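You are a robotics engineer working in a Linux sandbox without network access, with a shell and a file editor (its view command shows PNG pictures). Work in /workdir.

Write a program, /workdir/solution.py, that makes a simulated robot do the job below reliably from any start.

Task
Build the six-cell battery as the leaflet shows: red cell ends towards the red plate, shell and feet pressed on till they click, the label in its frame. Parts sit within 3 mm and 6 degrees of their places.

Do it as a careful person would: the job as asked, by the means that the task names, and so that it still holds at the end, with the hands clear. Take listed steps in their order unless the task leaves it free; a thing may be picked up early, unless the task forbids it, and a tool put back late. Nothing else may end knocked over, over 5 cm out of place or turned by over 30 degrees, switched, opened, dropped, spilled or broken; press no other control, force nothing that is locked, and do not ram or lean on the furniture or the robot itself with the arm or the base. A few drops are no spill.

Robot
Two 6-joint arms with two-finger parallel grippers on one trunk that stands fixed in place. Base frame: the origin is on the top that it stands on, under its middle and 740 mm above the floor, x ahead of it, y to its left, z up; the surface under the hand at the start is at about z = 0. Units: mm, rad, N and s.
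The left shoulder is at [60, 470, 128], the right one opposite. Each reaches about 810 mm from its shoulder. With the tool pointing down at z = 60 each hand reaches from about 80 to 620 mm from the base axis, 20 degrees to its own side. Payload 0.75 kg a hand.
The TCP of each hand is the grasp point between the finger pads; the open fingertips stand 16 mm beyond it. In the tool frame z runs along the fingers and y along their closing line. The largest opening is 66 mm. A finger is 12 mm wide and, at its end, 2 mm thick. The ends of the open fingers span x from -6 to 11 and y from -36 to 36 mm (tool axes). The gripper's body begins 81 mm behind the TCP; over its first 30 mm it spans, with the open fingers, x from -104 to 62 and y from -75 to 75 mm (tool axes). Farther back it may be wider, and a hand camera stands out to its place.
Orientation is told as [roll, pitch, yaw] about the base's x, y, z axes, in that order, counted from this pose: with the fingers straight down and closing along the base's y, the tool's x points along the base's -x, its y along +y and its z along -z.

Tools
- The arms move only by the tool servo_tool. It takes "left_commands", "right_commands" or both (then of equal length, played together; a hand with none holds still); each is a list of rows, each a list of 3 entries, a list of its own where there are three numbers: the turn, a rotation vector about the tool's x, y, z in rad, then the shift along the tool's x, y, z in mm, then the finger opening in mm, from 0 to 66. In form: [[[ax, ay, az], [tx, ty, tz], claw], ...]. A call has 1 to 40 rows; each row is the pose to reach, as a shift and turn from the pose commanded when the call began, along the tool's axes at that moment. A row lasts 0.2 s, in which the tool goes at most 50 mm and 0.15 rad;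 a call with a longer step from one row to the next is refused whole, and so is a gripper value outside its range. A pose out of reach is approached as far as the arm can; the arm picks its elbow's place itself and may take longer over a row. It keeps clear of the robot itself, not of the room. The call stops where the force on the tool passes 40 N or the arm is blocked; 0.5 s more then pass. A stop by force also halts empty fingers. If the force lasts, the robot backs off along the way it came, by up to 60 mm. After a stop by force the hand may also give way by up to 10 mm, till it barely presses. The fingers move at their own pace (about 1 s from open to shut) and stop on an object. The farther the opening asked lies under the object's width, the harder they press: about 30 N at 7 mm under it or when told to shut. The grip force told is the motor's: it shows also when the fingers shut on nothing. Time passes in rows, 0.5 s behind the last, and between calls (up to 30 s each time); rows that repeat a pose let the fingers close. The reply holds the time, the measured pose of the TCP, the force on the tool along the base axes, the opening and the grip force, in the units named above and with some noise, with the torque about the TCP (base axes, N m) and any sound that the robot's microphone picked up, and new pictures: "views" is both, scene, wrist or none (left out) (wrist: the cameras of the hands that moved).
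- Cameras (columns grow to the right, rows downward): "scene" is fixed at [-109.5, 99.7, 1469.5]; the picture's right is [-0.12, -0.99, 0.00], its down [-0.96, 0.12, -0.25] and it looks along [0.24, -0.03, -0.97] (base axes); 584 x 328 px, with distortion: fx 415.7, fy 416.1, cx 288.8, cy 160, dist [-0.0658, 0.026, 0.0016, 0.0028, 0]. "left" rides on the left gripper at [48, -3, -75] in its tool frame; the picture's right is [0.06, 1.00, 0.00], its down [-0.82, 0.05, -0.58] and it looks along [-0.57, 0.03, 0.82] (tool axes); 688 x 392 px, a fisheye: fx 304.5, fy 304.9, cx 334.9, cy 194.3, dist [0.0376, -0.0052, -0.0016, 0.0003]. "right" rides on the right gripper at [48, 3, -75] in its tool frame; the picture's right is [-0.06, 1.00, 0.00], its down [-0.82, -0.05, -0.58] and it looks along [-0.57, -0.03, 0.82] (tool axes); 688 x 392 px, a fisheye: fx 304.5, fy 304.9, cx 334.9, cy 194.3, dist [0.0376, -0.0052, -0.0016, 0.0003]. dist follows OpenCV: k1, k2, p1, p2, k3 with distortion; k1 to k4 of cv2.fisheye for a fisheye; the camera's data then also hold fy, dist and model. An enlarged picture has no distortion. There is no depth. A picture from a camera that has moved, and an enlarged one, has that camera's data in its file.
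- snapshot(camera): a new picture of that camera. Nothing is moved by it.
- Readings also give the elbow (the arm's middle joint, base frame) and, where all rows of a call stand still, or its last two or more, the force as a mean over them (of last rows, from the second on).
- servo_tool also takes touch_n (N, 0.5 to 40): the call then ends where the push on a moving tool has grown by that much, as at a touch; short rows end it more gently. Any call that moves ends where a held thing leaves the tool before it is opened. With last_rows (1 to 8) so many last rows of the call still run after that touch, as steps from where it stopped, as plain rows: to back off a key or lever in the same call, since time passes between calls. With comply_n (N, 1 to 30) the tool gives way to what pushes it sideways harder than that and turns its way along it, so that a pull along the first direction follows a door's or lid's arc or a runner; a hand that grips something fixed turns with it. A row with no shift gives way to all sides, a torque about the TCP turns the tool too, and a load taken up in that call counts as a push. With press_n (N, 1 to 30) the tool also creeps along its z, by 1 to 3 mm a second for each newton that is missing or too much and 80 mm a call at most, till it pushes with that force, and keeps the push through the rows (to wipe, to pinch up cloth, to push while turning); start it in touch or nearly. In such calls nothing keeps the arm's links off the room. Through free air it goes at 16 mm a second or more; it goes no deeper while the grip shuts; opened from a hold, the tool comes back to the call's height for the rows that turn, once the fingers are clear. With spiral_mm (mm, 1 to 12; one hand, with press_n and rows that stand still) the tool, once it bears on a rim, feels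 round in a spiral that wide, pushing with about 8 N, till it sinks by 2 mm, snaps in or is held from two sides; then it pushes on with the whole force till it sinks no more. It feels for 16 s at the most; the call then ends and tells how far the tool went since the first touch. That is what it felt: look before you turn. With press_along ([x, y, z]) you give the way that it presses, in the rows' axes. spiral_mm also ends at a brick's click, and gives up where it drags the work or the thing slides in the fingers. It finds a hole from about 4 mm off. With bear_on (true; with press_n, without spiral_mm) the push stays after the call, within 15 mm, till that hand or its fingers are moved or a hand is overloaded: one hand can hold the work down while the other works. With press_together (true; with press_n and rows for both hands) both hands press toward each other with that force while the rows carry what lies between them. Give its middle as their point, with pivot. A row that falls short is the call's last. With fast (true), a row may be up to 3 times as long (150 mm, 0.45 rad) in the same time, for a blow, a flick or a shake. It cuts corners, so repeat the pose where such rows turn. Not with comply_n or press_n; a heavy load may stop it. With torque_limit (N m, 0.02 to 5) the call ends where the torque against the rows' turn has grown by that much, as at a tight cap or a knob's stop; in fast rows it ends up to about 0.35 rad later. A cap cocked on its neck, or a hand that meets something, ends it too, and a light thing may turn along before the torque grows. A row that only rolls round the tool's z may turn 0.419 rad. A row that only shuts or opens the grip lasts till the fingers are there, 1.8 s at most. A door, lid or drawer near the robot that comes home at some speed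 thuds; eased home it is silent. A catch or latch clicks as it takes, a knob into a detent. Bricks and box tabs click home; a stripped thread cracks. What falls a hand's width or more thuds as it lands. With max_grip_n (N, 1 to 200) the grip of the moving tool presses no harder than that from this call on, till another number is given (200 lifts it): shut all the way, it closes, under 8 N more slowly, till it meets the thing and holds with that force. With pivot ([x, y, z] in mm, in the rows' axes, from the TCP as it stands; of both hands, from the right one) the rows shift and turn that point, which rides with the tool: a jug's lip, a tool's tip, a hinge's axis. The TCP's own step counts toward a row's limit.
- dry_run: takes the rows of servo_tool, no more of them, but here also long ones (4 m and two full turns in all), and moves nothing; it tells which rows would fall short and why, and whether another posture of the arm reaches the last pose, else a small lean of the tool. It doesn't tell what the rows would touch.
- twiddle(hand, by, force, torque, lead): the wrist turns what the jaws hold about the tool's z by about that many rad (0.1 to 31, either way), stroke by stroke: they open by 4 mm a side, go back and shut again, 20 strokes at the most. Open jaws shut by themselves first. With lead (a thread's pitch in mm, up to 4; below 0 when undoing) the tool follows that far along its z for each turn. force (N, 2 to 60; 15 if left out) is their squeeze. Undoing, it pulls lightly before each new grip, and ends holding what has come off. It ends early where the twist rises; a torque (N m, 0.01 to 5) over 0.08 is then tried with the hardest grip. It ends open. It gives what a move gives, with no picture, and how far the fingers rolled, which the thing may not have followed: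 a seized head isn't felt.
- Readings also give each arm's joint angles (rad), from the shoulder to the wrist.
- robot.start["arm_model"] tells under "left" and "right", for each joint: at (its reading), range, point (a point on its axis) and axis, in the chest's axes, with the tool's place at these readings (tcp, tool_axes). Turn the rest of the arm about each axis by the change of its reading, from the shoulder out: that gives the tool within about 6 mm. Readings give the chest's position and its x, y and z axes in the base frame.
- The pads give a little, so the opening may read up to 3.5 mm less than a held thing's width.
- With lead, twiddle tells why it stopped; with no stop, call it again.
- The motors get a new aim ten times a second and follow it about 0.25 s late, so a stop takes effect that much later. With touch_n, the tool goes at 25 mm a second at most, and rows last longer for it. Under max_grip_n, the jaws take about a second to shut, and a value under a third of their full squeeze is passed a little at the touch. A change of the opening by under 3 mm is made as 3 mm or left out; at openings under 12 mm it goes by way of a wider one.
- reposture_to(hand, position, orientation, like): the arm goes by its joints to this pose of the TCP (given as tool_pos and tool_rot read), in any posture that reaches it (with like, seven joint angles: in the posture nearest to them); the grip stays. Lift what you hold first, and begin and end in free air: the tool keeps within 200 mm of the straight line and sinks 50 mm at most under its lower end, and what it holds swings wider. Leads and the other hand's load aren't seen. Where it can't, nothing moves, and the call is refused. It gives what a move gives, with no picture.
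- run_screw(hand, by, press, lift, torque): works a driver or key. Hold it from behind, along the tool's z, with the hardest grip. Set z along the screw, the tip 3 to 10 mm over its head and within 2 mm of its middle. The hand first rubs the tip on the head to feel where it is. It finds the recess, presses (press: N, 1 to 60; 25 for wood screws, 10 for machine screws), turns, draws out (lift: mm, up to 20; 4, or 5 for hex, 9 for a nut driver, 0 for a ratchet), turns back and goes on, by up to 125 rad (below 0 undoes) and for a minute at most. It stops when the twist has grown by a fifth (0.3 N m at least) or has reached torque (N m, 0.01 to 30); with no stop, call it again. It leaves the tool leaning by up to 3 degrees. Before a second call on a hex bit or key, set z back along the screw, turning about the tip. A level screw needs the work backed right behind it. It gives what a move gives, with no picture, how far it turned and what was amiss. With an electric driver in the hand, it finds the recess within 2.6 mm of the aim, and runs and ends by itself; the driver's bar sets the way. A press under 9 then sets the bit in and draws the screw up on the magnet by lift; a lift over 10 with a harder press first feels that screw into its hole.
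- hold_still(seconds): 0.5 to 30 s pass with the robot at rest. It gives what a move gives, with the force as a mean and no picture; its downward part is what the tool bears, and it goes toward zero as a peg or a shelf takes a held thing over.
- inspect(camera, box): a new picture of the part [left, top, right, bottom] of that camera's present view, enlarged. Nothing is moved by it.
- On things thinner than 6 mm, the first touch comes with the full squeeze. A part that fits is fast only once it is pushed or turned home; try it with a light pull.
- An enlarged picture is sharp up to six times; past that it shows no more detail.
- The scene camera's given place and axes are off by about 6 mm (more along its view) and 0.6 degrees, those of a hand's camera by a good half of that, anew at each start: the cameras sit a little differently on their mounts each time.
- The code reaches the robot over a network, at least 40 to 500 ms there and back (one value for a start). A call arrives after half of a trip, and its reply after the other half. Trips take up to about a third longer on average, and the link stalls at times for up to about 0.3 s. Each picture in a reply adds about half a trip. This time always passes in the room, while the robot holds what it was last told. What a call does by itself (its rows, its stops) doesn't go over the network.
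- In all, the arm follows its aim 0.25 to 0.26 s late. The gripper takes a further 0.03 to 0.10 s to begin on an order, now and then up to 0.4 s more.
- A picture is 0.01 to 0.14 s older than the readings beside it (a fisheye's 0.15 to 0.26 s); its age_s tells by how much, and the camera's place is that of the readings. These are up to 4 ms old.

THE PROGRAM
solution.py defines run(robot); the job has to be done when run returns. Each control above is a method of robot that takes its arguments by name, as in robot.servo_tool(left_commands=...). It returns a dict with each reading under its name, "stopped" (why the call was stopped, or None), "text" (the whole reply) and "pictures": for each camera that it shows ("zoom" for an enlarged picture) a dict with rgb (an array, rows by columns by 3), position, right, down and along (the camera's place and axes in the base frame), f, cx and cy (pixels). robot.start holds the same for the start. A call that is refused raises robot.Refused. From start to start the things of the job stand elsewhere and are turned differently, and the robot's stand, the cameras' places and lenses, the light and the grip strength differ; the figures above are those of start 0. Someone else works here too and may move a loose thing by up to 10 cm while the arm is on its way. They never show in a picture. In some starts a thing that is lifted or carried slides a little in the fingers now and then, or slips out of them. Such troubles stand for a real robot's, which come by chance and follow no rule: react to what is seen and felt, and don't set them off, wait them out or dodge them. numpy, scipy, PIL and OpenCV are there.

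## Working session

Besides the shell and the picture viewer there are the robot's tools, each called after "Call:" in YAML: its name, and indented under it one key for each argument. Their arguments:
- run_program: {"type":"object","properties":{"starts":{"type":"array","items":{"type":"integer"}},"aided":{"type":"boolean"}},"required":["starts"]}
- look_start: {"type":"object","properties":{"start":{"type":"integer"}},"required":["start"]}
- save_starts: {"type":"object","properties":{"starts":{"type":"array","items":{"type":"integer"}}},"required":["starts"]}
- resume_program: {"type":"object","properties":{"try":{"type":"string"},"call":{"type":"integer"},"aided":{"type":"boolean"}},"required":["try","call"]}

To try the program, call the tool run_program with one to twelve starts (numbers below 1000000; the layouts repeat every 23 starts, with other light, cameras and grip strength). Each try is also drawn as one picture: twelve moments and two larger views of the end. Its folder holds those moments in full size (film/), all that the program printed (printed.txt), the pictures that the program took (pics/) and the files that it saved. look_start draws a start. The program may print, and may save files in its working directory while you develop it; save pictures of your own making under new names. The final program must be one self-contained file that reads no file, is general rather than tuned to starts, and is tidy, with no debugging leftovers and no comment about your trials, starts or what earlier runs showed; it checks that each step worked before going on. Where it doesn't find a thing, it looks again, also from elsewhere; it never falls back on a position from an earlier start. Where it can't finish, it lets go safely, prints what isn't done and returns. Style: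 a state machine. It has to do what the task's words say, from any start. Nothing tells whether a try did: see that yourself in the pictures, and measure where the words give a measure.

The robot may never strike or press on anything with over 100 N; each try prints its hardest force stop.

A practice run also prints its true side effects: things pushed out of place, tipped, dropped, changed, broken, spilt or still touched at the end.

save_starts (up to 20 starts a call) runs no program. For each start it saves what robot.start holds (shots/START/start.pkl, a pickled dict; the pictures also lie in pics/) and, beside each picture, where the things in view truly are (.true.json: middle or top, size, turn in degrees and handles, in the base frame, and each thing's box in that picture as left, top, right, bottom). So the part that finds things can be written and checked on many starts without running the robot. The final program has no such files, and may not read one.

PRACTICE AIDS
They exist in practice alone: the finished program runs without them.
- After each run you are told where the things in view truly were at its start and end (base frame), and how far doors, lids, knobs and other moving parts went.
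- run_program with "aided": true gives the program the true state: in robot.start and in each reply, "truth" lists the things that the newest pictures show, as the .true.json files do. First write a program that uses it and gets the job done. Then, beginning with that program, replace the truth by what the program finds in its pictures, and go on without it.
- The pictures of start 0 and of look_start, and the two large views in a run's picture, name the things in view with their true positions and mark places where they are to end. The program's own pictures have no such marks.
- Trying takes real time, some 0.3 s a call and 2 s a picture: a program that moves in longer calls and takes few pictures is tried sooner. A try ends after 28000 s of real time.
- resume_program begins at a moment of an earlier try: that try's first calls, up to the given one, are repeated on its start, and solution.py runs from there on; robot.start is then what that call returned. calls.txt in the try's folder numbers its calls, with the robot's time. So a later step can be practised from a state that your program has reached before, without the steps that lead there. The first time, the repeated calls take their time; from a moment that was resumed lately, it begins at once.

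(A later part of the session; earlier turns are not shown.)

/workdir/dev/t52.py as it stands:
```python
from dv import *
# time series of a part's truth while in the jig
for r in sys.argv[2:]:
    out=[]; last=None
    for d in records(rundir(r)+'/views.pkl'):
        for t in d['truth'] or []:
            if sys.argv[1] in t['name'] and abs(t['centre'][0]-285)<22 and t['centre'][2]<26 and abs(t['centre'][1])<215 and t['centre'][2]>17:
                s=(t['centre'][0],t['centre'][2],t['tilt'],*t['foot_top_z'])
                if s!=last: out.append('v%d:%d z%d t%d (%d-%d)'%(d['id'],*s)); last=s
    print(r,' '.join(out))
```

Call:
run_program:
  starts: [49,30,31,34,35,36]
  aided: true

```text
start 49: the program ran to its end; ended at 1782 s after 923 calls; force stops 0; side effects: none; picture: runs/034_start49/film.png
truly, at the start (base frame, mm): round cell middle [153.0, -24.0, 9.0], turned -9.0 degrees; round cell middle [433.0, 48.0, 9.0], turned 94.0 degrees; round cell middle [296.0, 96.0, 9.0], turned 12.0 degrees; round cell middle [67.0, 334.0, 9.0], turned 44.0 degrees; round cell middle [104.0, 94.0, 9.0], turned 4.0 degrees; round cell middle [131.0, 220.0, 9.0], turned -138.0 degrees; black contact plate middle [395.0, 268.0, 15.0], turned -78.0 degrees; white contact plate middle [374.0, 366.0, 15.0], turned -78.0 degrees; white contact plate middle [405.0, 219.0, 15.0], turned -78.0 degrees; red contact plate middle [384.0, 317.0, 15.0], turned -78.0 degrees; green protection board middle [281.0, -527.0, 13.0], turned -126.0 degrees; yellow connector middle [189.0, -162.0, 9.0], turned 71.0 degrees; rating label middle [413.0, -74.0, 75.0], turned -105.0 degrees; upper shell middle [409.0, -318.0, 16.0], turned -100.0 degrees; rubber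 foot middle [295.0, -238.0, 10.0], turned -91.0 degrees; rubber foot middle [250.0, -287.0, 10.0], turned 81.0 degrees
truly, at the end (base frame, mm): round cell middle [282.0, -120.0, 19.0], turned -90.0 degrees; round cell middle [260.0, -51.0, 19.0], turned -91.0 degrees; round cell middle [260.0, 20.0, 19.0], turned -89.0 degrees; round cell middle [282.0, -50.0, 19.0], turned -90.0 degrees; round cell middle [282.0, 20.0, 19.0], turned -90.0 degrees; green protection board middle [297.0, -20.0, 19.0], turned -90.0 degrees; yellow connector middle [298.0, -120.0, 19.0], turned 90.0 degrees; rating label middle [275.0, -50.0, 32.0], turned 0.0 degrees; upper shell middle [275.0, -50.0, 26.0], turned -90.0 degrees; rubber foot middle [275.0, 40.0, 36.0], turned 63.0 degrees; rubber foot middle [275.0, -140.0, 36.0], turned 100.0 degrees; parts board middle [338.0, -366.0, 6.0], turned -81.0 degrees; parts board middle [318.0, 279.0, 7.0], turned -78.0 degrees; leaflet middle [570.0, 264.0, 133.0], turned -90.0 degrees; label feeder middle [450.0, -83.0, 38.0], turned -105.0 degrees; lower shell middle [275.0, -50.0, 15.0], turned -90.0 degrees
The battery is built
calls 923 t 1781.7 cpu 89

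start 30: the program ran to its end; ended at 1967 s after 964 calls; force stops 0; side effects: none; picture: runs/034_start30/film.png
truly, at the start (base frame, mm): round cell middle [93.0, 90.0, 9.0], turned 114.0 degrees; round cell middle [257.0, 461.0, 9.0], turned 5.0 degrees; round cell middle [58.0, 168.0, 9.0], turned -15.0 degrees; round cell middle [175.0, 17.0, 9.0], turned 108.0 degrees; round cell middle [364.0, 107.0, 9.0], turned -28.0 degrees; round cell middle [96.0, 227.0, 9.0], turned -156.0 degrees; black contact plate middle [377.0, 265.0, 15.0], turned -90.0 degrees; white contact plate middle [377.0, 365.0, 15.0], turned -90.0 degrees; white contact plate middle [377.0, 215.0, 15.0], turned -90.0 degrees; red contact plate middle [377.0, 315.0, 15.0], turned -90.0 degrees; green protection board middle [317.0, -173.0, 7.0], turned -32.0 degrees; yellow connector middle [151.0, -298.0, 9.0], turned -107.0 degrees; rating label middle [374.0, 8.0, 75.0], turned -91.0 degrees; upper shell middle [498.0, -280.0, 16.0], turned 53.0 degrees; rubber foot middle [155.0, -172.0, 4.0], turned -18.0 degrees; rubber foot middle [149.0, -58.0, 4.0], turned -68.0 degrees
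truly, at the end (base frame, mm): round cell middle [259.0, -71.0, 19.0], turned -90.0 degrees; round cell middle [259.0, 0.0, 19.0], turned -90.0 degrees; round cell middle [281.0, -71.0, 19.0], turned -90.0 degrees; round cell middle [281.0, 0.0, 19.0], turned -90.0 degrees; round cell middle [259.0, 70.0, 19.0], turned -90.0 degrees; green protection board middle [296.0, 29.0, 19.0], turned 90.0 degrees; yellow connector middle [297.0, -71.0, 19.0], turned -90.0 degrees; rating label middle [274.0, -1.0, 32.0], turned 180.0 degrees; upper shell middle [275.0, 0.0, 26.0], turned -90.0 degrees; rubber foot middle [275.0, -90.0, 36.0], turned -30.0 degrees; rubber foot middle [275.0, 90.0, 36.0], turned -53.0 degrees; parts board middle [305.0, 290.0, 7.0], turned -90.0 degrees; parts board middle [403.0, -318.0, 6.0], turned -89.0 degrees; leaflet middle [560.0, 365.0, 133.0], turned -94.0 degrees
The battery is built
calls 964 t 1966.6 cpu 95

start 31: the program ran to its end; ended at 1848 s after 926 calls; force stops 0; side effects: none; picture: runs/034_start31/film.png
truly, at the start (base frame, mm): round cell middle [264.0, 383.0, 13.0], turned 33.0 degrees; round cell middle [322.0, 84.0, 9.0], turned -66.0 degrees; round cell middle [114.0, 329.0, 9.0], turned -14.0 degrees; round cell middle [165.0, 150.0, 9.0], turned 101.0 degrees; round cell middle [91.0, 89.0, 9.0], turned -72.0 degrees; round cell middle [460.0, 208.0, 9.0], turned -76.0 degrees; black contact plate middle [382.0, 227.0, 15.0], turned -90.0 degrees; white contact plate middle [382.0, 327.0, 15.0], turned -90.0 degrees; white contact plate middle [382.0, 177.0, 15.0], turned -90.0 degrees; red contact plate middle [382.0, 277.0, 15.0], turned -90.0 degrees; green protection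 board middle [150.0, -117.0, 9.0], turned 174.0 degrees; yellow connector middle [466.0, -155.0, 9.0], turned 7.0 degrees; rating label middle [396.0, -53.0, 75.0], turned -100.0 degrees; upper shell middle [373.0, -468.0, 16.0], turned 49.0 degrees; rubber foot middle [592.0, -104.0, 4.0], turned 172.0 degrees; rubber foot middle [156.0, -179.0, 4.0], turned -130.0 degrees
truly, at the end (base frame, mm): round cell middle [282.0, -121.0, 19.0], turned -90.0 degrees; green protection board middle [296.0, -20.0, 19.0], turned -90.0 degrees; rating label middle [274.0, -51.0, 32.0], turned 0.0 degrees; upper shell middle [275.0, -50.0, 26.0], turned 90.0 degrees; rubber foot middle [275.0, 40.0, 36.0], turned -84.0 degrees; rubber foot middle [275.0, -140.0, 36.0], turned -128.0 degrees; parts board middle [341.0, -360.0, 6.0], turned -89.0 degrees; parts board middle [310.0, 252.0, 7.0], turned -90.0 degrees; leaflet middle [572.0, 278.0, 133.0], turned -90.0 degrees; lower shell middle [275.0, -50.0, 15.0], turned -90.0 degrees; label feeder middle [433.0, -60.0, 38.0], turned -100.0 degrees
Trouble: the foot lies askew
The battery is built
calls 926 t 1848.1 cpu 98

start 34: the program ran to its end; ended at 2030 s after 1064 calls; force stops 0; side effects: none; picture: runs/034_start34/film.png
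truly, at the start (base frame, mm): round cell middle [200.0, 518.0, 14.0], turned -74.0 degrees; round cell middle [459.0, 421.0, 9.0], turned -135.0 degrees; round cell middle [252.0, 568.0, 9.0], turned 54.0 degrees; round cell middle [104.0, 114.0, 9.0], turned -110.0 degrees; round cell middle [379.0, 136.0, 9.0], turned 92.0 degrees; round cell middle [100.0, 292.0, 9.0], turned 68.0 degrees; black contact plate middle [377.0, 365.0, 15.0], turned -90.0 degrees; white contact plate middle [377.0, 465.0, 15.0], turned -90.0 degrees; white contact plate middle [377.0, 315.0, 15.0], turned -90.0 degrees; red contact plate middle [377.0, 415.0, 15.0], turned -90.0 degrees; green protection board middle [167.0, 98.0, 9.0], turned -99.0 degrees; yellow connector middle [280.0, -202.0, 15.0], turned -156.0 degrees; rating label middle [474.0, 110.0, 75.0], turned -92.0 degrees; upper shell middle [362.0, -157.0, 16.0], turned -108.0 degrees; rubber foot middle [475.0, -69.0, 4.0], turned 150.0 degrees; rubber foot middle [134.0, -132.0, 4.0], turned 143.0 degrees
truly, at the end (base frame, mm): round cell middle [282.0, 30.0, 19.0], turned -90.0 degrees; round cell middle [259.0, 30.0, 19.0], turned -90.0 degrees; round cell middle [282.0, 100.0, 19.0], turned -90.0 degrees; green protection board middle [296.0, 129.0, 19.0], turned -90.0 degrees; yellow connector middle [297.0, 30.0, 19.0], turned 90.0 degrees; rating label middle [275.0, 101.0, 32.0], turned 180.0 degrees; upper shell middle [275.0, 100.0, 26.0], turned 90.0 degrees; rubber foot middle [275.0, 10.0, 36.0], turned -81.0 degrees; rubber foot middle [275.0, 190.0, 36.0], turned 174.0 degrees; parts board middle [305.0, 390.0, 7.0], turned -90.0 degrees; parts board middle [247.0, -247.0, 6.0], turned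 -106.0 degrees; leaflet middle [584.0, 400.0, 133.0], turned -90.0 degrees; lower shell middle [275.0, 100.0, 15.0], turned -90.0 degrees; label feeder middle [512.0, 108.0, 38.0], turned -92.0 degrees
Trouble: the fingers missed the foot
Trouble: a pose is out of reach of the left arm
The battery is built
calls 1064 t 2029.8 cpu 106

start 35: the program ran to its end; ended at 2218 s after 971 calls; force stops 0; side effects: none; picture: runs/034_start35/film.png
truly, at the start (base frame, mm): round cell middle [101.0, 104.0, 9.0], turned 129.0 degrees; round cell middle [246.0, 147.0, 9.0], turned -23.0 degrees; round cell middle [130.0, 284.0, 9.0], turned -37.0 degrees; round cell middle [498.0, 93.0, 9.0], turned 26.0 degrees; round cell middle [280.0, 487.0, 9.0], turned 27.0 degrees; round cell middle [449.0, 456.0, 9.0], turned -82.0 degrees; black contact plate middle [377.0, 265.0, 15.0], turned -90.0 degrees; white contact plate middle [377.0, 365.0, 15.0], turned -90.0 degrees; white contact plate middle [377.0, 215.0, 15.0], turned -90.0 degrees; red contact plate middle [377.0, 315.0, 15.0], turned -90.0 degrees; green protection board middle [150.0, -65.0, 9.0], turned -18.0 degrees; yellow connector middle [541.0, -162.0, 9.0], turned 53.0 degrees; rating label middle [410.0, -16.0, 75.0], turned -94.0 degrees; upper shell middle [312.0, -493.0, 15.0], turned 93.0 degrees; rubber foot middle [269.0, -350.0, 13.0], turned 106.0 degrees; rubber foot middle [39.0, -276.0, 4.0], turned -11.0 degrees
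truly, at the end (base frame, mm): round cell middle [259.0, -70.0, 19.0], turned -90.0 degrees; round cell middle [282.0, 1.0, 19.0], turned -90.0 degrees; green protection board middle [296.0, 30.0, 19.0], turned -90.0 degrees; rating label middle [274.0, 2.0, 32.0], turned -180.0 degrees; upper shell middle [275.0, 0.0, 26.0], turned -90.0 degrees; rubber foot middle [275.0, -90.0, 36.0], turned -169.0 degrees; rubber foot middle [275.0, 90.0, 36.0], turned 12.0 degrees; parts board middle [280.0, -336.0, 6.0], turned -87.0 degrees; parts board middle [305.0, 290.0, 7.0], turned -90.0 degrees; leaflet middle [587.0, 357.0, 133.0], turned -90.0 degrees
Trouble: the foot lies askew
Trouble: a pose is out of reach of the left arm
The battery is built
calls 971 t 2217.8 cpu 90

start 36: the program ran to its end; ended at 1771 s after 900 calls; force stops 0; side effects: none; picture: runs/034_start36/film.png
truly, at the start (base frame, mm): round cell middle [223.0, 544.0, 9.0], turned -157.0 degrees; round cell middle [29.0, 166.0, 9.0], turned -144.0 degrees; round cell middle [381.0, 56.0, 9.0], turned -52.0 degrees; round cell middle [191.0, 37.0, 9.0], turned 69.0 degrees; round cell middle [117.0, 222.0, 9.0], turned 40.0 degrees; round cell middle [31.0, 273.0, 9.0], turned 83.0 degrees; black contact plate middle [398.0, 352.0, 15.0], turned -89.0 degrees; white contact plate middle [396.0, 452.0, 15.0], turned -89.0 degrees; white contact plate middle [400.0, 302.0, 15.0], turned -89.0 degrees; red contact plate middle [397.0, 402.0, 15.0], turned -89.0 degrees; green protection board middle [246.0, -235.0, 15.0], turned 179.0 degrees; yellow connector middle [126.0, -59.0, 9.0], turned -40.0 degrees; rating label middle [477.0, 73.0, 75.0], turned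 -78.0 degrees; upper shell middle [450.0, -286.0, 15.0], turned -148.0 degrees; rubber foot middle [387.0, 140.0, 4.0], turned 97.0 degrees; rubber foot middle [269.0, -107.0, 10.0], turned 173.0 degrees
truly, at the end (base frame, mm): round cell middle [282.0, 99.0, 19.0], turned -90.0 degrees; round cell middle [259.0, 30.0, 19.0], turned -90.0 degrees; round cell middle [282.0, 29.0, 19.0], turned -90.0 degrees; round cell middle [259.0, 100.0, 19.0], turned -90.0 degrees; round cell middle [282.0, 170.0, 19.0], turned -90.0 degrees; green protection board middle [296.0, 130.0, 19.0], turned 90.0 degrees; yellow connector middle [297.0, 30.0, 19.0], turned -90.0 degrees; rating label middle [276.0, 101.0, 32.0], turned -179.0 degrees; upper shell middle [275.0, 100.0, 26.0], turned 90.0 degrees; rubber foot middle [275.0, 190.0, 36.0], turned 86.0 degrees; rubber foot middle [275.0, 10.0, 36.0], turned -175.0 degrees; parts board middle [326.0, 376.0, 7.0], turned -89.0 degrees; parts board middle [324.0, -196.0, 6.0], turned -104.0 degrees; leaflet middle [577.0, 412.0, 133.0], turned -93.0 degrees; lower shell middle [275.0, 100.0, 15.0], turned -90.0 degrees; label feeder middle [514.0, 81.0, 38.0], turned -78.0 degrees
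Trouble: stopped in row 40 (right hand): the held thing left the tool; the commanded pose is now the measured one
Trouble: a pose is out of reach of the left arm
The battery is built
calls 900 t 1771.0 cpu 85
```

```bash
cd /workdir/dev; python3 rep.py 034 2>&1 | cut -c1-210; R=$(cd ../runs; ls -d 034*); python3 t52.py connector $R | cut -c1-150; python3 t52.py protection $R | sed 's/v[0-9]*:29[0-9] z19 t0 (10-28)/./g'
```

```text
== 034_start30 #961 t1958 cpu95 finish 
   {'search': 1, 'relay': 2, 'hand_over': 1} ['[273.6 -2.3 0. ] -90.3 views [15, 15] fingers [2, 2] med 0.15 rms 0.26']
   low: check foot -0.11
   label: ['1.20[0.4 -0.6 0.4 0. 0.1 -0.4]'] lays 5
   off: []
== 034_start31 #922 t1833 cpu98 finish 
   {'search': 2, 'relay': 1, 'recover': 1} ['[268.5 -49.2 0. ] -90.02 views [14, 15] fingers [2, 2] med 0.20 rms 0.32']
   344 #715 check foot [-90. 0.5] 'the foot lies askew') <- check
   low: check black plate -0.06, locate cell -0.86, measure_load foot -0.23, check foot -0.08, approach upper shell -0.02
   label: ['1.22[0.1 1.2 0.4 0. 0.1 0.2]'] lays 3
   off: []
== 034_start34 #1061 t2022 cpu106 finish 
   {'search': 7, 'relay': 1, 'recover': 2} ['[276.1 99. 0. ] -90.06 views [15, 13] fingers [2, 2] med 0.16 rms 0.27']
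   360 #858 fetch foot [90. 0.5] 'the fingers missed the foot') <- fetch take
   410 #945 take_label label [0. 0.5] 'a pose is out of reach of the left arm') <- take_label rise move line
   low: locate foot -0.95, check foot -0.09, approach upper shell -0.00
   label: ['1.23[0.1 -0.3 0.4 0. 0.1 -0. ]'] lays 3
== 034_start35 #968 t2209 cpu90 finish 
   {'search': 2, 'relay': 1, 'recover': 2} ['[263.1 0.5 0. ] -89.81 views [15, 15] fingers [2, 2] med 0.18 rms 0.44']
   343 #763 check foot [-90. 0.5] 'the foot lies askew') <- check
   397 #849 take_label label [0. 0.5] 'a pose is out of reach of the left arm') <- take_label rise move line
   low: locate cell -0.79, measure_load foot -0.12, check foot -0.12
   label: ['1.26[0.1 -1.1 0.4 -0. 0.1 -0.1]'] lays 3
   off: ['cell-70 [-2.  0.  0.] yaw 0 tilt 152']
== 034_start36 #897 t1763 cpu85 finish 
   {'search': 3, 'recover': 2} ['[274.1 99.1 0. ] -90.02 views [15, 12] fingers [2, 2] med 0.17 rms 0.29']
   292 #640 insert upper shell [0. 0.5] 'stopped in row 40 (right hand): the held thing left the tool; the commanded pose is now the measur
   375 #782 take_label label [0. 0.5] 'a pose is out of reach of the left arm') <- take_label rise move line
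   low: locate foot -0.91
   label: ['1.23[0.4 0.1 0.4 0. 0.1 0.6]'] lays 3
   off: []
== 034_start49 #919 t1767 cpu89 finish 
   {'search': 1, 'relay': 1} ['[276.8 -50.2 0. ] -89.88 views [14, 15] fingers [2, 2] med 0.19 rms 0.46']
   low: check foot -0.06, approach upper shell -0.04
   label: ['1.22[0.3 1.6 0.4 -0. 0.1 0.2]'] lays 5
   off: []
034_start30 v85:298 z22 t1 (13-31) v87:297 z19 t0 (10-28) v90:298 z19 t0 (10-28) v122:297 z19 t0 (10-28) v125:298 z19 t0 (10-28) v127:297 z19 t0 (10-2
034_start31 v78:297 z21 t2 (12-31) v82:297 z19 t1 (10-28) v83:297 z19 t0 (10-28) v107:298 z19 t0 (10-28)
034_start34 v77:297 z21 t1 (12-30) v79:297 z19 t0 (10-28) v82:298 z19 t1 (10-28) v114:297 z19 t1 (10-28)
034_start35 v79:298 z22 t3 (12-31) v81:297 z19 t1 (10-28) v89:298 z19 t1 (10-28) v99:297 z19 t1 (10-28) v107:298 z19 t1 (10-28) v117:297 z19 t1 (10-28
034_start36 v74:298 z21 t1 (12-30) v76:297 z19 t1 (10-28) v79:298 z19 t1 (10-28) v113:297 z19 t1 (10-28) v126:298 z19 t1 (10-28) v136:297 z19 t1 (10-2
034_start49 v78:297 z21 t2 (12-31) v80:297 z19 t1 (10-28) v83:298 z19 t1 (10-28) v88:297 z19 t1 (10-28) v93:298 z19 t1 (10-28) v98:297 z19 t1 (10-28) 
034_start30 . . . . . .
034_start31 . . . v93:297 z19 t5 (10-28) . . . . . .
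034_start34 . . . . .
034_start35 . . . . . . . .
034_start36 v69:296 z19 t12 (10-28) . . . . .
034_start49 . . . . . . v133:297 z19 t0 (10-27) . v135:297 z19 t0 (10-27) .
```

```bash
cd /workdir; wc -l dev/src/*; ls runs | tail -20
```

```text
   104 dev/src/10_geometry.py
   164 dev/src/15_pictures.py
   288 dev/src/20_arm.py
   164 dev/src/25_fit.py
   145 dev/src/30_jig.py
   188 dev/src/35_parts.py
   189 dev/src/40_bench.py
   113 dev/src/45_plans.py
   253 dev/src/50_skills.py
   138 dev/src/55_label.py
   428 dev/src/60_job.py
  2174 total
026_start9
027_start1
027_start17
027_start21
027_start6
028_start6
029_start25
029_start26
029_start27
029_start28
030_start27
031_start27
032_start27
033_start3
034_start30
034_start31
034_start34
034_start35
034_start36
034_start49
```

```bash
cd /workdir; cat dev/src/55_label.py; cat dev/src/60_job.py
```

```text
# --------------------------------------------------------------------------- handling the label
# The label's x runs from the end that overhangs the dispenser to the free end. Pinched at the first, it bends
# at a crease; the rest of it is the flap. Laying goes by stages: at 0 the flap hangs from the fingers, and
# at 1 it is bent so far that its free end lies flat and sticks.

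PINCH = 12.0  # how far the fingers reach over the label's end
CREASE = -22.5
TAKING, LAYING = 0.5, 0.7  # how steeply the fingers point down while taking it and while laying it
HANGING = LAYING + 0.12
FREE_END = pose((LABEL.half[0], 0, 0))
PEEL = ((0, 0, 8), (-5, 0, 20), (-15, 0, 40), (-30, 0, 70))


def bent(angle):
    """A turn about the crease."""
    return pose((CREASE, 0, 0), rotation((0, angle, 0))) @ pose((-CREASE, 0, 0))


def pinching(flip):
    """The tool's pose in the frame of the label's pinched end."""
    return pose((PINCH - LABEL.half[0], 0, 0), np.array([(0, 0, 1), (flip, 0, 0), (0, flip, 0)])) @ pose(-TIP)


def flap_line(stage):
    """The flap's middle line, in thirds, from the free end up to the crease."""
    slopes = np.maximum(HANGING - stage * (HANGING - LAYING * np.array([0, 1 / 6, 1 / 2])), 0)
    thirds = (LABEL.half[0] - CREASE) / 3 * np.c_[-np.cos(slopes), np.zeros(3), np.sin(slopes)]
    return np.cumsum(np.vstack([np.zeros(3), thirds]), 0)


def flap_shape(stage):
    """The flap, in the frame of its free end."""
    line, side = flap_line(stage), np.array([0, LABEL.half[1], 0])
    edges = [segment(line[k] + way * side, line[k + 1] + way * side) for k in range(3) for way in (1, -1)]
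    margin = np.vstack([(line[:-1] + line[1:]) / 2 + way * 0.92 * side for way in (1, -1)]
                       + [0.1 * line[1] + share * side for share in (-0.7, 0, 0.7)])
    return lambda eye: (np.vstack(edges + [segment(side, -side)] * 2), [('white', margin, 1.0)])


def laying(end, stage, slope=LAYING):
    """The pose of the pinched end, given that of the free end."""
    return end @ pose(flap_line(stage)[-1], rotation((0, slope, 0))) @ pose((-CREASE, 0, 0))


def label_plan(bench, arms, label, seat):
    """The arm, the hold and the way round with which the label is best taken and laid."""
    boxes = [box for box in bench.boxes([label]) if box is not bench.fixtures.get('overhang')]
    plans = []
    for arm in arms:
        goal = max((bench.goal(seat) @ spin for spin in LABEL.spins), key=lambda goal: -arm.sign * goal[1, 0])
        ends = [label.pose @ bent(TAKING)] + [laying(goal @ FREE_END, stage) for stage in (0, 1)]
        upside_down = goal[0, 1] < 0
        for hold in (pinching(1), pinching(-1)):
            cost = sum(arm.cost(end @ hold, 12, boxes) for end in ends) + upside_down + label.wariness(arm, ends[0] @ hold)
            plans.append(Plan(cost, arm, None, hold, goal))
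    return cheapest(plans)


class Laying:
    """One arm holds the label over the shell, and the other watches from the side of the free end."""

    def __init__(self, arm, goal):
        self.arm, self.helper, self.goal = arm, arm.fellow, goal
        self.aim = goal @ FREE_END

    def tool(self, stage, shift=(0, 0, 0)):
        return self.arm.tool_for(laying(self.aim @ pose(shift), stage))

    def picture(self):
        return self.helper.picture_of(LABEL, self.goal @ pose((0, 0, 10)), 20.0)

    def watch(self):
        if not self.helper.face(apply(self.goal, (10, 0, 20)), 170, yaw_of(self.goal) + np.pi, (0, 0.3, -0.3, 0.6, -0.6), -0.35):
            raise Trouble('the frame cannot be watched')

    def approach(self):
        """Brings both hands to the shell, and finds the frame as the watching hand sees it."""
        waiting = self.tool(0, (-50, 0, 35))
        self.arm.travel(self.arm.raised(waiting, 170))
        self.arm.move(waiting, 10.0)
        self.watch()
        middle = pose(-SHELL.half[2] * UP)
        fit = Fit(SHELL.shape, [self.picture()], self.goal @ middle, (1.5, 1.5, 0.7, 0.003, 0.003, 0.008)).run()
        if fit.lines > 0.3:
            self.goal = fit.pose @ inverse(middle)
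            self.aim = self.goal @ FREE_END

    def measure_hold(self):
        """Finds how the hanging label lies in the fingers; tells whether it is there."""
        end = self.arm.pose @ self.arm.in_hand @ inverse(laying(np.eye(4), 0))
        views = [self.picture()]
        fit = max((Fit(flap_shape(0), views, end, scale * np.array([4, 2.5, 4, 0.03, 0.07, 0.05])).run() for scale in (1, 3)),
                  key=lambda fit: fit.score)
        if fit.score > LABEL.sure:
            self.arm.in_hand = inverse(self.arm.pose) @ laying(fit.pose, 0, LAYING + np.arcsin(fit.pose[2, 0]))
        return fit.score > LABEL.sure

    def measure_end(self, stage):
        """How far the free end, which is on the shell, lies off its place: along, across and turned."""
        place = self.goal @ FREE_END
        fit = Fit(flap_shape(stage), [self.picture()], place, (2.5, 2.5, 0.3, 0.01, 0.04, 0.04)).run()
        if fit.score < LABEL.sure - 0.15:
            raise Trouble('the label is not seen on the shell')
        error = inverse(place) @ fit.pose
        return np.array([*error[:2, 3], yaw_of(error)])

    def go_through(self, stages):
        for stage in stages:
            self.arm.move(self.tool(stage), 3.0, free=False)

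    def line_up(self, stage=0.7):
        """Sets the free end down and slides it to its place."""
        self.go_through(np.linspace(0, stage, 4))
        for _ in range(4):
            self.arm.settle(self.tool(stage), across=0.4, height=1.0)
            along, across, turn = self.measure_end(stage)
            held = self.arm.pose @ self.arm.in_hand @ inverse(laying(np.eye(4), stage))
            self.aim = flat_pose(*held[:2, 3], self.goal[2, 3], yaw_of(held)) @ inverse(flat_pose(along, across, 0, turn))
            if max(abs(along), abs(across), 45 * abs(turn)) < 0.7:
                break

    def roll_down(self):
        """Bends the flap down until it sticks; gives the most that a point of its middle line is off."""
        for stage in (0.8, 0.9, 1.0):
            self.arm.settle(self.tool(stage), across=0.5, height=0.8, turn=0.015, tries=4)
        self.go_through([1.1])
        along, across, turn = self.measure_end(1.1)
        return np.hypot(along, max(abs(across), abs(across - 2 * LABEL.half[0] * turn)))

    def release(self):
        """The watching hand pins the flap down, while the other draws its finger off the glue."""
        self.helper.grip(0)
        self.helper.bear_on(self.goal @ pose((-CREASE, 0, -1.5)), 8.0)
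        self.arm.let_go(8.0)
        self.arm.back_off(20, 2.0)
        self.arm.rise(HOVER)
        self.helper.rise(14)
        self.watch()
# --------------------------------------------------------------------------- the job

# Views of the jig, for the right arm: distance, yaw, pitch, roll, and how far towards the arm's own side.
HIGH_VIEWS = ((260, 0, 0.3, -0.2, 40), (200, 0, 0, 0.1, 0), (190, 0.9, 0.2, 0, 30), (250, 1.57, -0.1, 0, 30),
              (200, 1.57, 0.3, 0, 30), (300, 0.6, 0, 0.3, 0), (190, -0.7, 0.1, 0.3, 30), (240, -1.2, 0.35, 0, 60))
LOW_VIEWS = ((140, -1.57, 0, 0, 0), (140, -1.57, 0, 0, 60), (135, 0, 0, 0, 30), (140, 1.57, 0, 0, -30),
             (140, 1.57, 0, 0, 40), (135, 2.9, 0, 0, 30))
# Places of the left hand, and its pitch, from which it sees its half of the bench.
SURVEY = (((330, 470, 270), 0.3), ((410, 380, 290), -0.05), ((380, 150, 270), -0.1), ((260, 170, 260), 0.3),
          ((160, 190, 270), 0.45))
KINDS = (BLACK_PLATE, RED_PLATE, BOARD, CONNECTOR, CELL, SHELL, FOOT)
PATIENCE = 60  # states without a part fitted, after which the job is given up


class Job:
    """The state machine. Each state is a method that returns the next state; one that goes wrong is followed by recover."""

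    def __init__(self, robot):
        self.robot, self.bench = robot, Bench()
        self.arms = [Worker(robot, side, self.bench) for side in ('left', 'right')]
        self.arms[0].fellow, self.arms[1].fellow = self.arms[::-1]
        self.calibration = Calibration(self.arms)
        self.seat, self.part, self.arm, self.grasp, self.goal, self.laying = None, None, None, None, None, None
        self.doubted, self.missing, self.dropped, self.failed, self.effort = [], None, False, None, 0

    def run(self, state):
        while state != self.finish and self.effort < PATIENCE:
            self.effort += 1
            following = self.attempt(state)
            if following is None and state != self.recover:
                self.failed, self.effort = state.__name__, self.effort + 1
            state = following or self.recover
        self.finish()

    def attempt(self, step):
        """The result of a step, or None if it went wrong."""
        try:
            return step()
        except (Trouble, self.robot.Refused, np.linalg.LinAlgError) as trouble:
            print('Trouble:', trouble)

    def use(self, arm):
        arm.fellow.park()
        self.arm = arm
        return arm

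    def use_nearest(self):
        return self.use(min(self.arms, key=lambda arm: np.linalg.norm(arm.chain.shoulder - self.goal[:3, 3])))

    # ---- getting to know the place

    def view_jig(self, arm, views, lowest):
        for distance, yaw, pitch, roll, aside in views:
            for extra in (0, 30, 60, 90):
                point = self.calibration.jig[:3, 3] + (0, arm.sign * (aside + extra), FLOOR)
                tool = sighting(point, distance, -arm.sign * yaw, pitch, -arm.sign * roll)
                if tool[2, 3] > lowest and arm.can_go(tool):
                    arm.travel(tool)
                    self.calibration.add(arm.look())
                    break

    def find_jig(self):
        """Each arm finds the jig's marks, views them from all round, and then looks at its own fingers."""
        for arm in self.arms[::-1]:
            self.use(arm)
            for x, y in ((280, 120), (280, 20), (280, 220), (360, 100), (220, 100)):
                arm.travel(tool_pose((x, arm.sign * y, 190), 0, 0.2))
                if self.calibration.add(arm.look()):
                    break
            else:
                raise Trouble('the jig is not found')
            self.view_jig(arm, HIGH_VIEWS, 100)
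            arm.travel(tool_pose((250, arm.sign * 280, 150), 0, 0.3))
            for opening in (22, 66):
                arm.grip(opening)
                self.robot.hold_still(seconds=0.5)
                self.calibration.add_fingers(arm.zoom((215, 75, 455, 235)))
        self.calibration.solve()
        self.bench.jig = self.calibration.jig
        return self.survey

    def survey(self):
        """Looks over the whole bench, and notes the leaflet, the dispenser and the parts."""
        views = []
        for arm in self.arms:
            self.use(arm)
            for (x, y, z), pitch in SURVEY[::-1]:
                arm.travel(tool_pose((x, arm.sign * y, z), 0, pitch))
                views.append(arm.look())
                self.bench.note_bare(views[-1])
        self.bench.find_edges()
        self.bench.find_leaflet(views)
        self.note_label(views)
        for kind in KINDS:
            for view in views:
                self.note_all(view, kind)
        return self.refine

    def note_label(self, views):
        """Notes the label, and the dispenser under it."""
        fits = [fit for view in views for fit in find(view, LABEL, lambda place: self.bench.top.clearance(place) < 0, DISPENSER_TOP)]
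        best = max(fits, key=lambda fit: fit.score, default=None)
        if best is not None and best.score > LABEL.sure:
            self.bench.note(LABEL, best)
            self.bench.note_dispenser(best.pose)

    def note_all(self, view, kind, in_jig=False):
        """Notes the loose parts of a kind that a picture shows on the bench, or else on top of the jig."""
        def wanted(place):
            return self.bench.may_lie(place) and self.bench.in_jig(place) == in_jig and not self.bench.is_fitted(kind, place)
        for fit in find(view, kind, wanted, 22.0 if in_jig else 3.0):
            doubted = any(other is kind and np.linalg.norm(place - fit.pose[:3, 3]) < 15 for other, place in self.doubted)
            if wanted(fit.pose[:3, 3]) and fit.score > kind.sure + (0.1 if doubted else 0.0 if in_jig else -0.15):
                self.bench.note(kind, fit)

    def refine(self):
        """Views the marks from the height at which the hands will work."""
        for arm in self.arms[::-1]:
            self.view_jig(self.use(arm), LOW_VIEWS, 50)
        self.calibration.solve()
        self.bench.jig = self.calibration.jig
        return self.choose

    # ---- what to do next

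    def choose(self):
        """The next seat of the leaflet, and for it the part that lies farthest to the same side."""
        self.seat = next((seat for seat in self.bench.seats if seat.part is None), None)
        if self.seat is None:
            return self.finish
        seats = self.bench.open_seats(self.seat.kind)
        parts = sorted(self.bench.loose(self.seat.kind), key=lambda part: -part.score)[:len(seats)]
        if not parts or self.missing is not None:
            return self.search
        parts = [part for part in parts if part.score > part.kind.sure] or parts[:1]
        side = np.sign(self.seat.pose[0, 3] - np.mean([seat.pose[0, 3] for seat in seats]))
        if self.part not in parts:
            self.part = max(parts, key=lambda part: -side * part.place[1])
        return self.take_label if self.part.kind is LABEL else self.fetch

    def look_over(self, place, kind):
        arm = self.use(self.arms[int(place[1] < 0)])
        for turns in ((0, 0.5, -0.5, 1.0, -1.0), (1.3, -1.3, 2.0, -2.0)):
            if arm.face(place * (1, 1, 0), 300, 0, turns, slant=0.15):
                view = arm.zoom_on(place[None] * (1, 1, 0), 125)
                if kind is LABEL:
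                    self.note_label([view])
                else:
                    self.note_all(view, kind)
                if kind is not LABEL and self.dropped:
                    self.note_all(view, kind, in_jig=True)

    def search(self):
        """Looks for a missing part: where it was last, beside its fellows, and then all over the bench."""
        kind = self.seat.kind
        places = [] if self.missing is None else [self.missing]
        places += [part.place for part in self.bench.parts if kind in PLATES and part.kind in PLATES and part.seat is None]
        places += [np.array([x, y, 0.0]) for y in (300, 500, 100, -100, -300, -500) for x in (390, 170)]
        self.missing = None
        for place in places:
            self.look_over(place, kind)
            if any(part.score > kind.sure for part in self.bench.loose(kind)):
                return self.choose
        if self.bench.loose(kind):
            return self.choose
        self.doubted = []
        raise Trouble('no %s is found' % kind.name)

    # ---- moving one part

    def plan(self, planner, arms):
        plan = planner.best(self.part.pose, arms)
        if plan.arm is None:
            self.doubt()
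            raise Trouble('the %s is out of reach' % self.part.kind.name)
        self.grasp = self.part.pose @ plan.turn @ plan.hold
        return plan

    def doubt(self):
        self.bench.forget([self.part])
        self.doubted.append((self.part.kind, self.part.place))
        if self.part.score > self.part.kind.sure:
            self.missing = self.part.place

    def fetch(self):
        """Measures the part from two sides, takes it and lifts it."""
        part, kind = self.part, self.part.kind
        plan = self.plan(Planner(self.bench, self.arms, part, self.seat), self.arms)
        arm = self.use(plan.arm)
        views = [arm.side_view(kind, part.pose, self.grasp)]
        fit = locate(views[0], kind, part.pose)
        if fit.score < kind.sure:
            self.doubt()
            return self.choose
        part.pose, part.score = fit.pose, fit.score
        self.bench.forget([other for other in self.bench.overlapping(kind, part.pose) if other is not part])
        plan = self.plan(Planner(self.bench, self.arms, part, self.seat), [arm])
        hover = shifted(self.grasp, UP * HOVER)
        arm.open_for(hover)
        arm.travel(hover)
        views.append(arm.picture_of(kind, part.pose))
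        fit = Fit(kind.shape, views, part.pose, spread_of(kind, 1.5)).run()
        if min(rating(kind.shape, view, fit.pose) for view in views) < kind.sure - 0.22:
            raise Trouble('the %s is not where it was' % kind.name)
        part.pose, self.goal = fit.pose, self.bench.seated(self.seat, fit.pose)
        if self.goal is not None and kind not in (SHELL, FOOT):
            return self.accept if self.seat.pressed else self.press
        self.goal = plan.goal
        arm.take(part, part.pose @ plan.turn, plan.hold)
        arm.rise(HOVER + 6)
        return self.hand_over if part.toppled else self.relay if plan.goal is None else self.insert

    def relay(self):
        """Stands the part on a bare spot from where it can be taken to its seat."""
        frame = Planner(self.bench, self.arms, self.part, self.seat).resting_place(self.arm, inverse(self.arm.in_hand))
        if frame is None:
            raise Trouble('there is no room to put the %s down' % self.part.kind.name)
        self.arm.set_down(frame)
        return self.fetch

    def hand_over(self):
        """Passes a toppled part to the other hand, which takes it by its faces."""
        giver, taker, part, kind = self.arm, self.arm.fellow, self.part, self.part.kind
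        giver.travel(giver.tool_for(self.goal))
        giver.measure_load()
        frame = giver.pose @ giver.in_hand
        along = -np.sign(inverse(giver.in_hand)[0, 3]) * handing_place(kind)
        hold = min((holding(along, kind.tips, yaw) for yaw in (0, np.pi)), key=lambda hold: taker.cost(frame @ hold, 20, []))
        taker.grip(40)
        taker.move(frame @ hold @ pose((0, 0, -90)))
        taker.move(frame @ hold @ pose((0, 0, -HOVER)), 12.0)
        views = [taker.picture_of(kind, frame), giver.picture_of(kind, frame)]
        part.pose = Fit(kind.shape, views, frame, spread_of(kind, 1.5)).run().pose
        taker.take(part, part.pose, hold)
        giver.let_go(14.0)
        giver.back_off(70)
        self.use(taker)
        planner = Planner(self.bench, self.arms, part, self.seat)
        cost, self.goal = planner.putting(taker, hold)
        return self.insert if cost < planner.least + RELAY else self.relay

    def insert(self):
        """Brings the held part over its seat, lowers it in and lets go."""
        arm, kind = self.arm, self.part.kind
        arm.sounds = arm.fellow.sounds = ''
        arm.travel(shifted(arm.tool_for(self.goal), UP * (kind.entry + 8)))
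        (arm.tuck_in if kind is CELL else arm.slot_in)(self.goal)
        arm.let_go(4.0 if kind is CELL else 6.0)
        arm.rise(HOVER)
        return self.check

    def check(self):
        """Looks from two sides whether the part lies in its seat; if it lies askew, it is taken anew."""
        arm, part, kind = self.arm, self.part, self.part.kind
        arm.open_for(arm.pose)
        views = [arm.picture_of(kind, self.goal), arm.side_view(kind, self.goal, arm.pose)]
        fit = Fit(kind.shape, views, self.goal, spread_of(kind, 2.0)).run()
        part.pose, error = fit.pose, inverse(self.goal) @ fit.pose
        if fit.score < kind.sure - 0.15 or (kind is CELL and fit.colours < 0.7):
            if kind in PLATES + (BOARD, CONNECTOR):
                return self.feel
            self.doubt()
            self.dropped = True
            raise Trouble('the %s is not seen in its seat' % kind.name)
        tilt = abs(error[2, 0]) * kind.half[0]
        if np.abs(error[:2, 3]).max() > 2.6 or error[2, 3] + tilt > kind.release + kind.play + 3:
            raise Trouble('the %s lies askew' % kind.name)
        return self.click if kind in (SHELL, FOOT) else self.press

    def feel(self):
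        """Feels for the top of a part that is hard to see in its seat."""
        kind = self.part.kind
        self.arm.grip(0)
        if self.arm.press(self.goal @ pose(UP * (kind.half[2] - 4.5)), 0) < 2:
            self.doubt()
            self.dropped = True
            raise Trouble('the %s is not in its seat' % kind.name)
        return self.press

    def press(self):
        """Presses the part down: a cell with a finger on either side of its crest, the tight connector also on its ends."""
        kind = self.part.kind
        opening, lower, yaws = (12, 2.0, ALONG) if kind is CELL else (0, 0.0, ACROSS + ALONG)
        top, self.seat.pressed = self.goal @ pose(UP * (kind.half[2] - lower)), True
        self.arm.grip(opening)
        heights = [self.arm.press(top, kind.force, lambda height: height < 0.7, yaws)]
        if kind is CONNECTOR:
            heights = [self.arm.press(top @ pose((along, 0, -1)), 20.0) - 1 for along in (-12, 12)]
        if max(heights) > 2.0:
            raise Trouble('the %s does not go home' % kind.name)
        return self.accept

    def click(self):
        """Presses the shell or a foot on until it is heard to click."""
        kind = self.part.kind
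        for along in (0, -65, 65) if kind is SHELL else (0, 0):
            if not self.has_clicked():
                self.use_nearest().grip(0)
                self.arm.press(self.goal @ pose((along, 0, kind.half[2] - 1)), kind.force, lambda height: self.has_clicked())
        if not self.has_clicked():
            raise Trouble('the %s does not click' % kind.name)
        return self.accept

    def has_clicked(self):
        return any('snap' in arm.sounds for arm in self.arms)

    def accept(self):
        self.part.seat, self.seat.part, self.part.pose = self.seat, self.part, self.goal
        self.dropped, self.effort = False, 0
        return self.choose

    # ---- the label

    def take_label(self):
        """Pinches the label's overhanging end and peels the label off the dispenser."""
        part = self.part
        plan = label_plan(self.bench, self.arms, part, self.seat)
        if plan.cost == np.inf:
            raise Trouble('the label is out of reach')
        arm, self.grasp, self.goal = self.use(plan.arm), part.pose @ bent(TAKING) @ plan.hold, plan.goal
        if not arm.face(part.place, 170, 0, (0, 0.5, -0.5, 1.0, -1.0)):
            raise Trouble('the dispenser is out of sight')
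        fit = locate(arm.picture_of(LABEL, part.pose, 25.0), LABEL, part.pose)
        if fit.score < LABEL.sure:
            self.doubt()
            return self.choose
        self.bench.note_dispenser(fit.pose)
        arm.grip(32)
        arm.travel(fit.pose @ bent(TAKING) @ plan.hold @ pose((0, 0, -35)))
        fit = Fit(LABEL.shape, [arm.picture_of(LABEL, fit.pose)], fit.pose, (2, 2, 2, 0.01, 0.01, 0.02)).run()
        if fit.score < LABEL.sure:
            raise Trouble('the label is not where it was')
        part.pose, tool = fit.pose, fit.pose @ bent(TAKING) @ plan.hold
        arm.settle(tool @ pose((0, 0, -20)), across=1.0, height=1.0, turn=0.02)
        arm.move(tool, 4.0)
        arm.settle(tool, across=0.8, height=0.8, turn=0.015, tries=4)
        arm.grip(0)
        for shift in PEEL:
            arm.move(shifted(tool, part.pose[:3, :3] @ shift), 4.0, free=False)
        if rating(LABEL.shape, arm.picture_of(LABEL, part.pose), part.pose) > LABEL.sure:
            raise Trouble('the label has stayed on the dispenser')
        arm.held, arm.in_hand = part, inverse(plan.hold)
        del self.bench.fixtures['overhang']
        arm.rise(35)
        return self.bring_label

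    def bring_label(self):
        """Hangs the label over its frame, and checks how it is held."""
        self.laying = Laying(self.arm, self.goal)
        self.laying.approach()
        for height in (15, 8):
            self.arm.move(self.laying.tool(0, UP * height), 8.0)
            if not self.laying.measure_hold():
                self.arm.held = None
                self.doubt()
                raise Trouble('the label is not in the hand')
        return self.lay_label

    def lay_label(self):
        """Lays the label from its free end on; if it lies off its place, it is peeled up and laid again."""
        for allowed in (1.5, 1.8, 2.1, 2.4):
            self.laying.line_up()
            if self.laying.roll_down() < allowed:
                self.laying.release()
                return self.smooth_label
            self.laying.go_through((0.9, 0.6, 0.3, 0))
        raise Trouble('the label does not lie in its frame')

    def smooth_label(self):
        """Presses the label on from end to end, and checks that it lies in its frame."""
        place, views = self.laying.goal @ FREE_END, [self.laying.picture()]
        fit = Fit(flap_shape(2), views, place, (2.5, 2.5, 0.3, 0.003, 0.003, 0.04)).run()
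        error = inverse(self.laying.goal) @ fit.pose @ inverse(FREE_END)
        if fit.score < LABEL.sure - 0.1:
            self.arm.held = self.part
            self.arm.grip(0)
            raise Trouble('the label has not stayed on the shell')
        if np.linalg.norm(error[:2, 3]) > 3 or abs(yaw_of(error)) > 0.1:
            print('The label sticks beside its place')
            return self.finish
        arm = self.use_nearest()
        arm.grip(0)
        for along in (34, 11, -11, -34):
            arm.press(self.goal @ pose((along, 0, -1)), 8.0)
        return self.accept

    # ---- mishaps, and the end

    def recover(self):
        """Gets the hands clear after a mishap and decides how to go on."""
        for arm in self.arms:
            if arm.held is not None and arm.held.kind is not LABEL and not arm.grips(arm.held.kind, inverse(arm.in_hand)):
                self.bench.forget([arm.held])
                arm.held, self.missing, self.dropped = None, arm.pose[:3, 3], True
        for arm in sorted(self.arms, key=lambda arm: arm.held is not None):
            arm.get_clear()
        if self.seat is None:
            return getattr(self, self.failed)
        if self.failed in ('fetch', 'take_label') and self.grasp is not None:
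            self.part.failures.append((self.arm, self.grasp))
        self.arm = next((arm for arm in self.arms if arm.held is not None), self.arm)
        if self.arm.held is None:
            return self.choose
        if self.part.kind is LABEL:
            return self.bring_label
        return self.hand_over if abs(self.arm.in_hand[2, 2]) < 0.5 else self.relay

    def finish(self):
        """Puts down what is still held, takes the hands clear and tells what is left undone."""
        for arm in self.arms:
            if arm.held is not None and arm.held.kind is not LABEL:
                self.arm = arm
                self.attempt(self.relay)
            if arm.held is not None:
                self.attempt(arm.unload)
        for arm in self.arms:
            self.attempt(arm.get_clear)
            self.attempt(arm.park)
        undone = [seat for seat in self.bench.seats if seat.part is None]
        for seat in undone:
            print('Not done: the %s of step %d' % (seat.kind.name, seat.step))
        if not undone:
            print('The battery is built')


def run(robot):
    job = Job(robot)
    job.run(job.find_jig)
```

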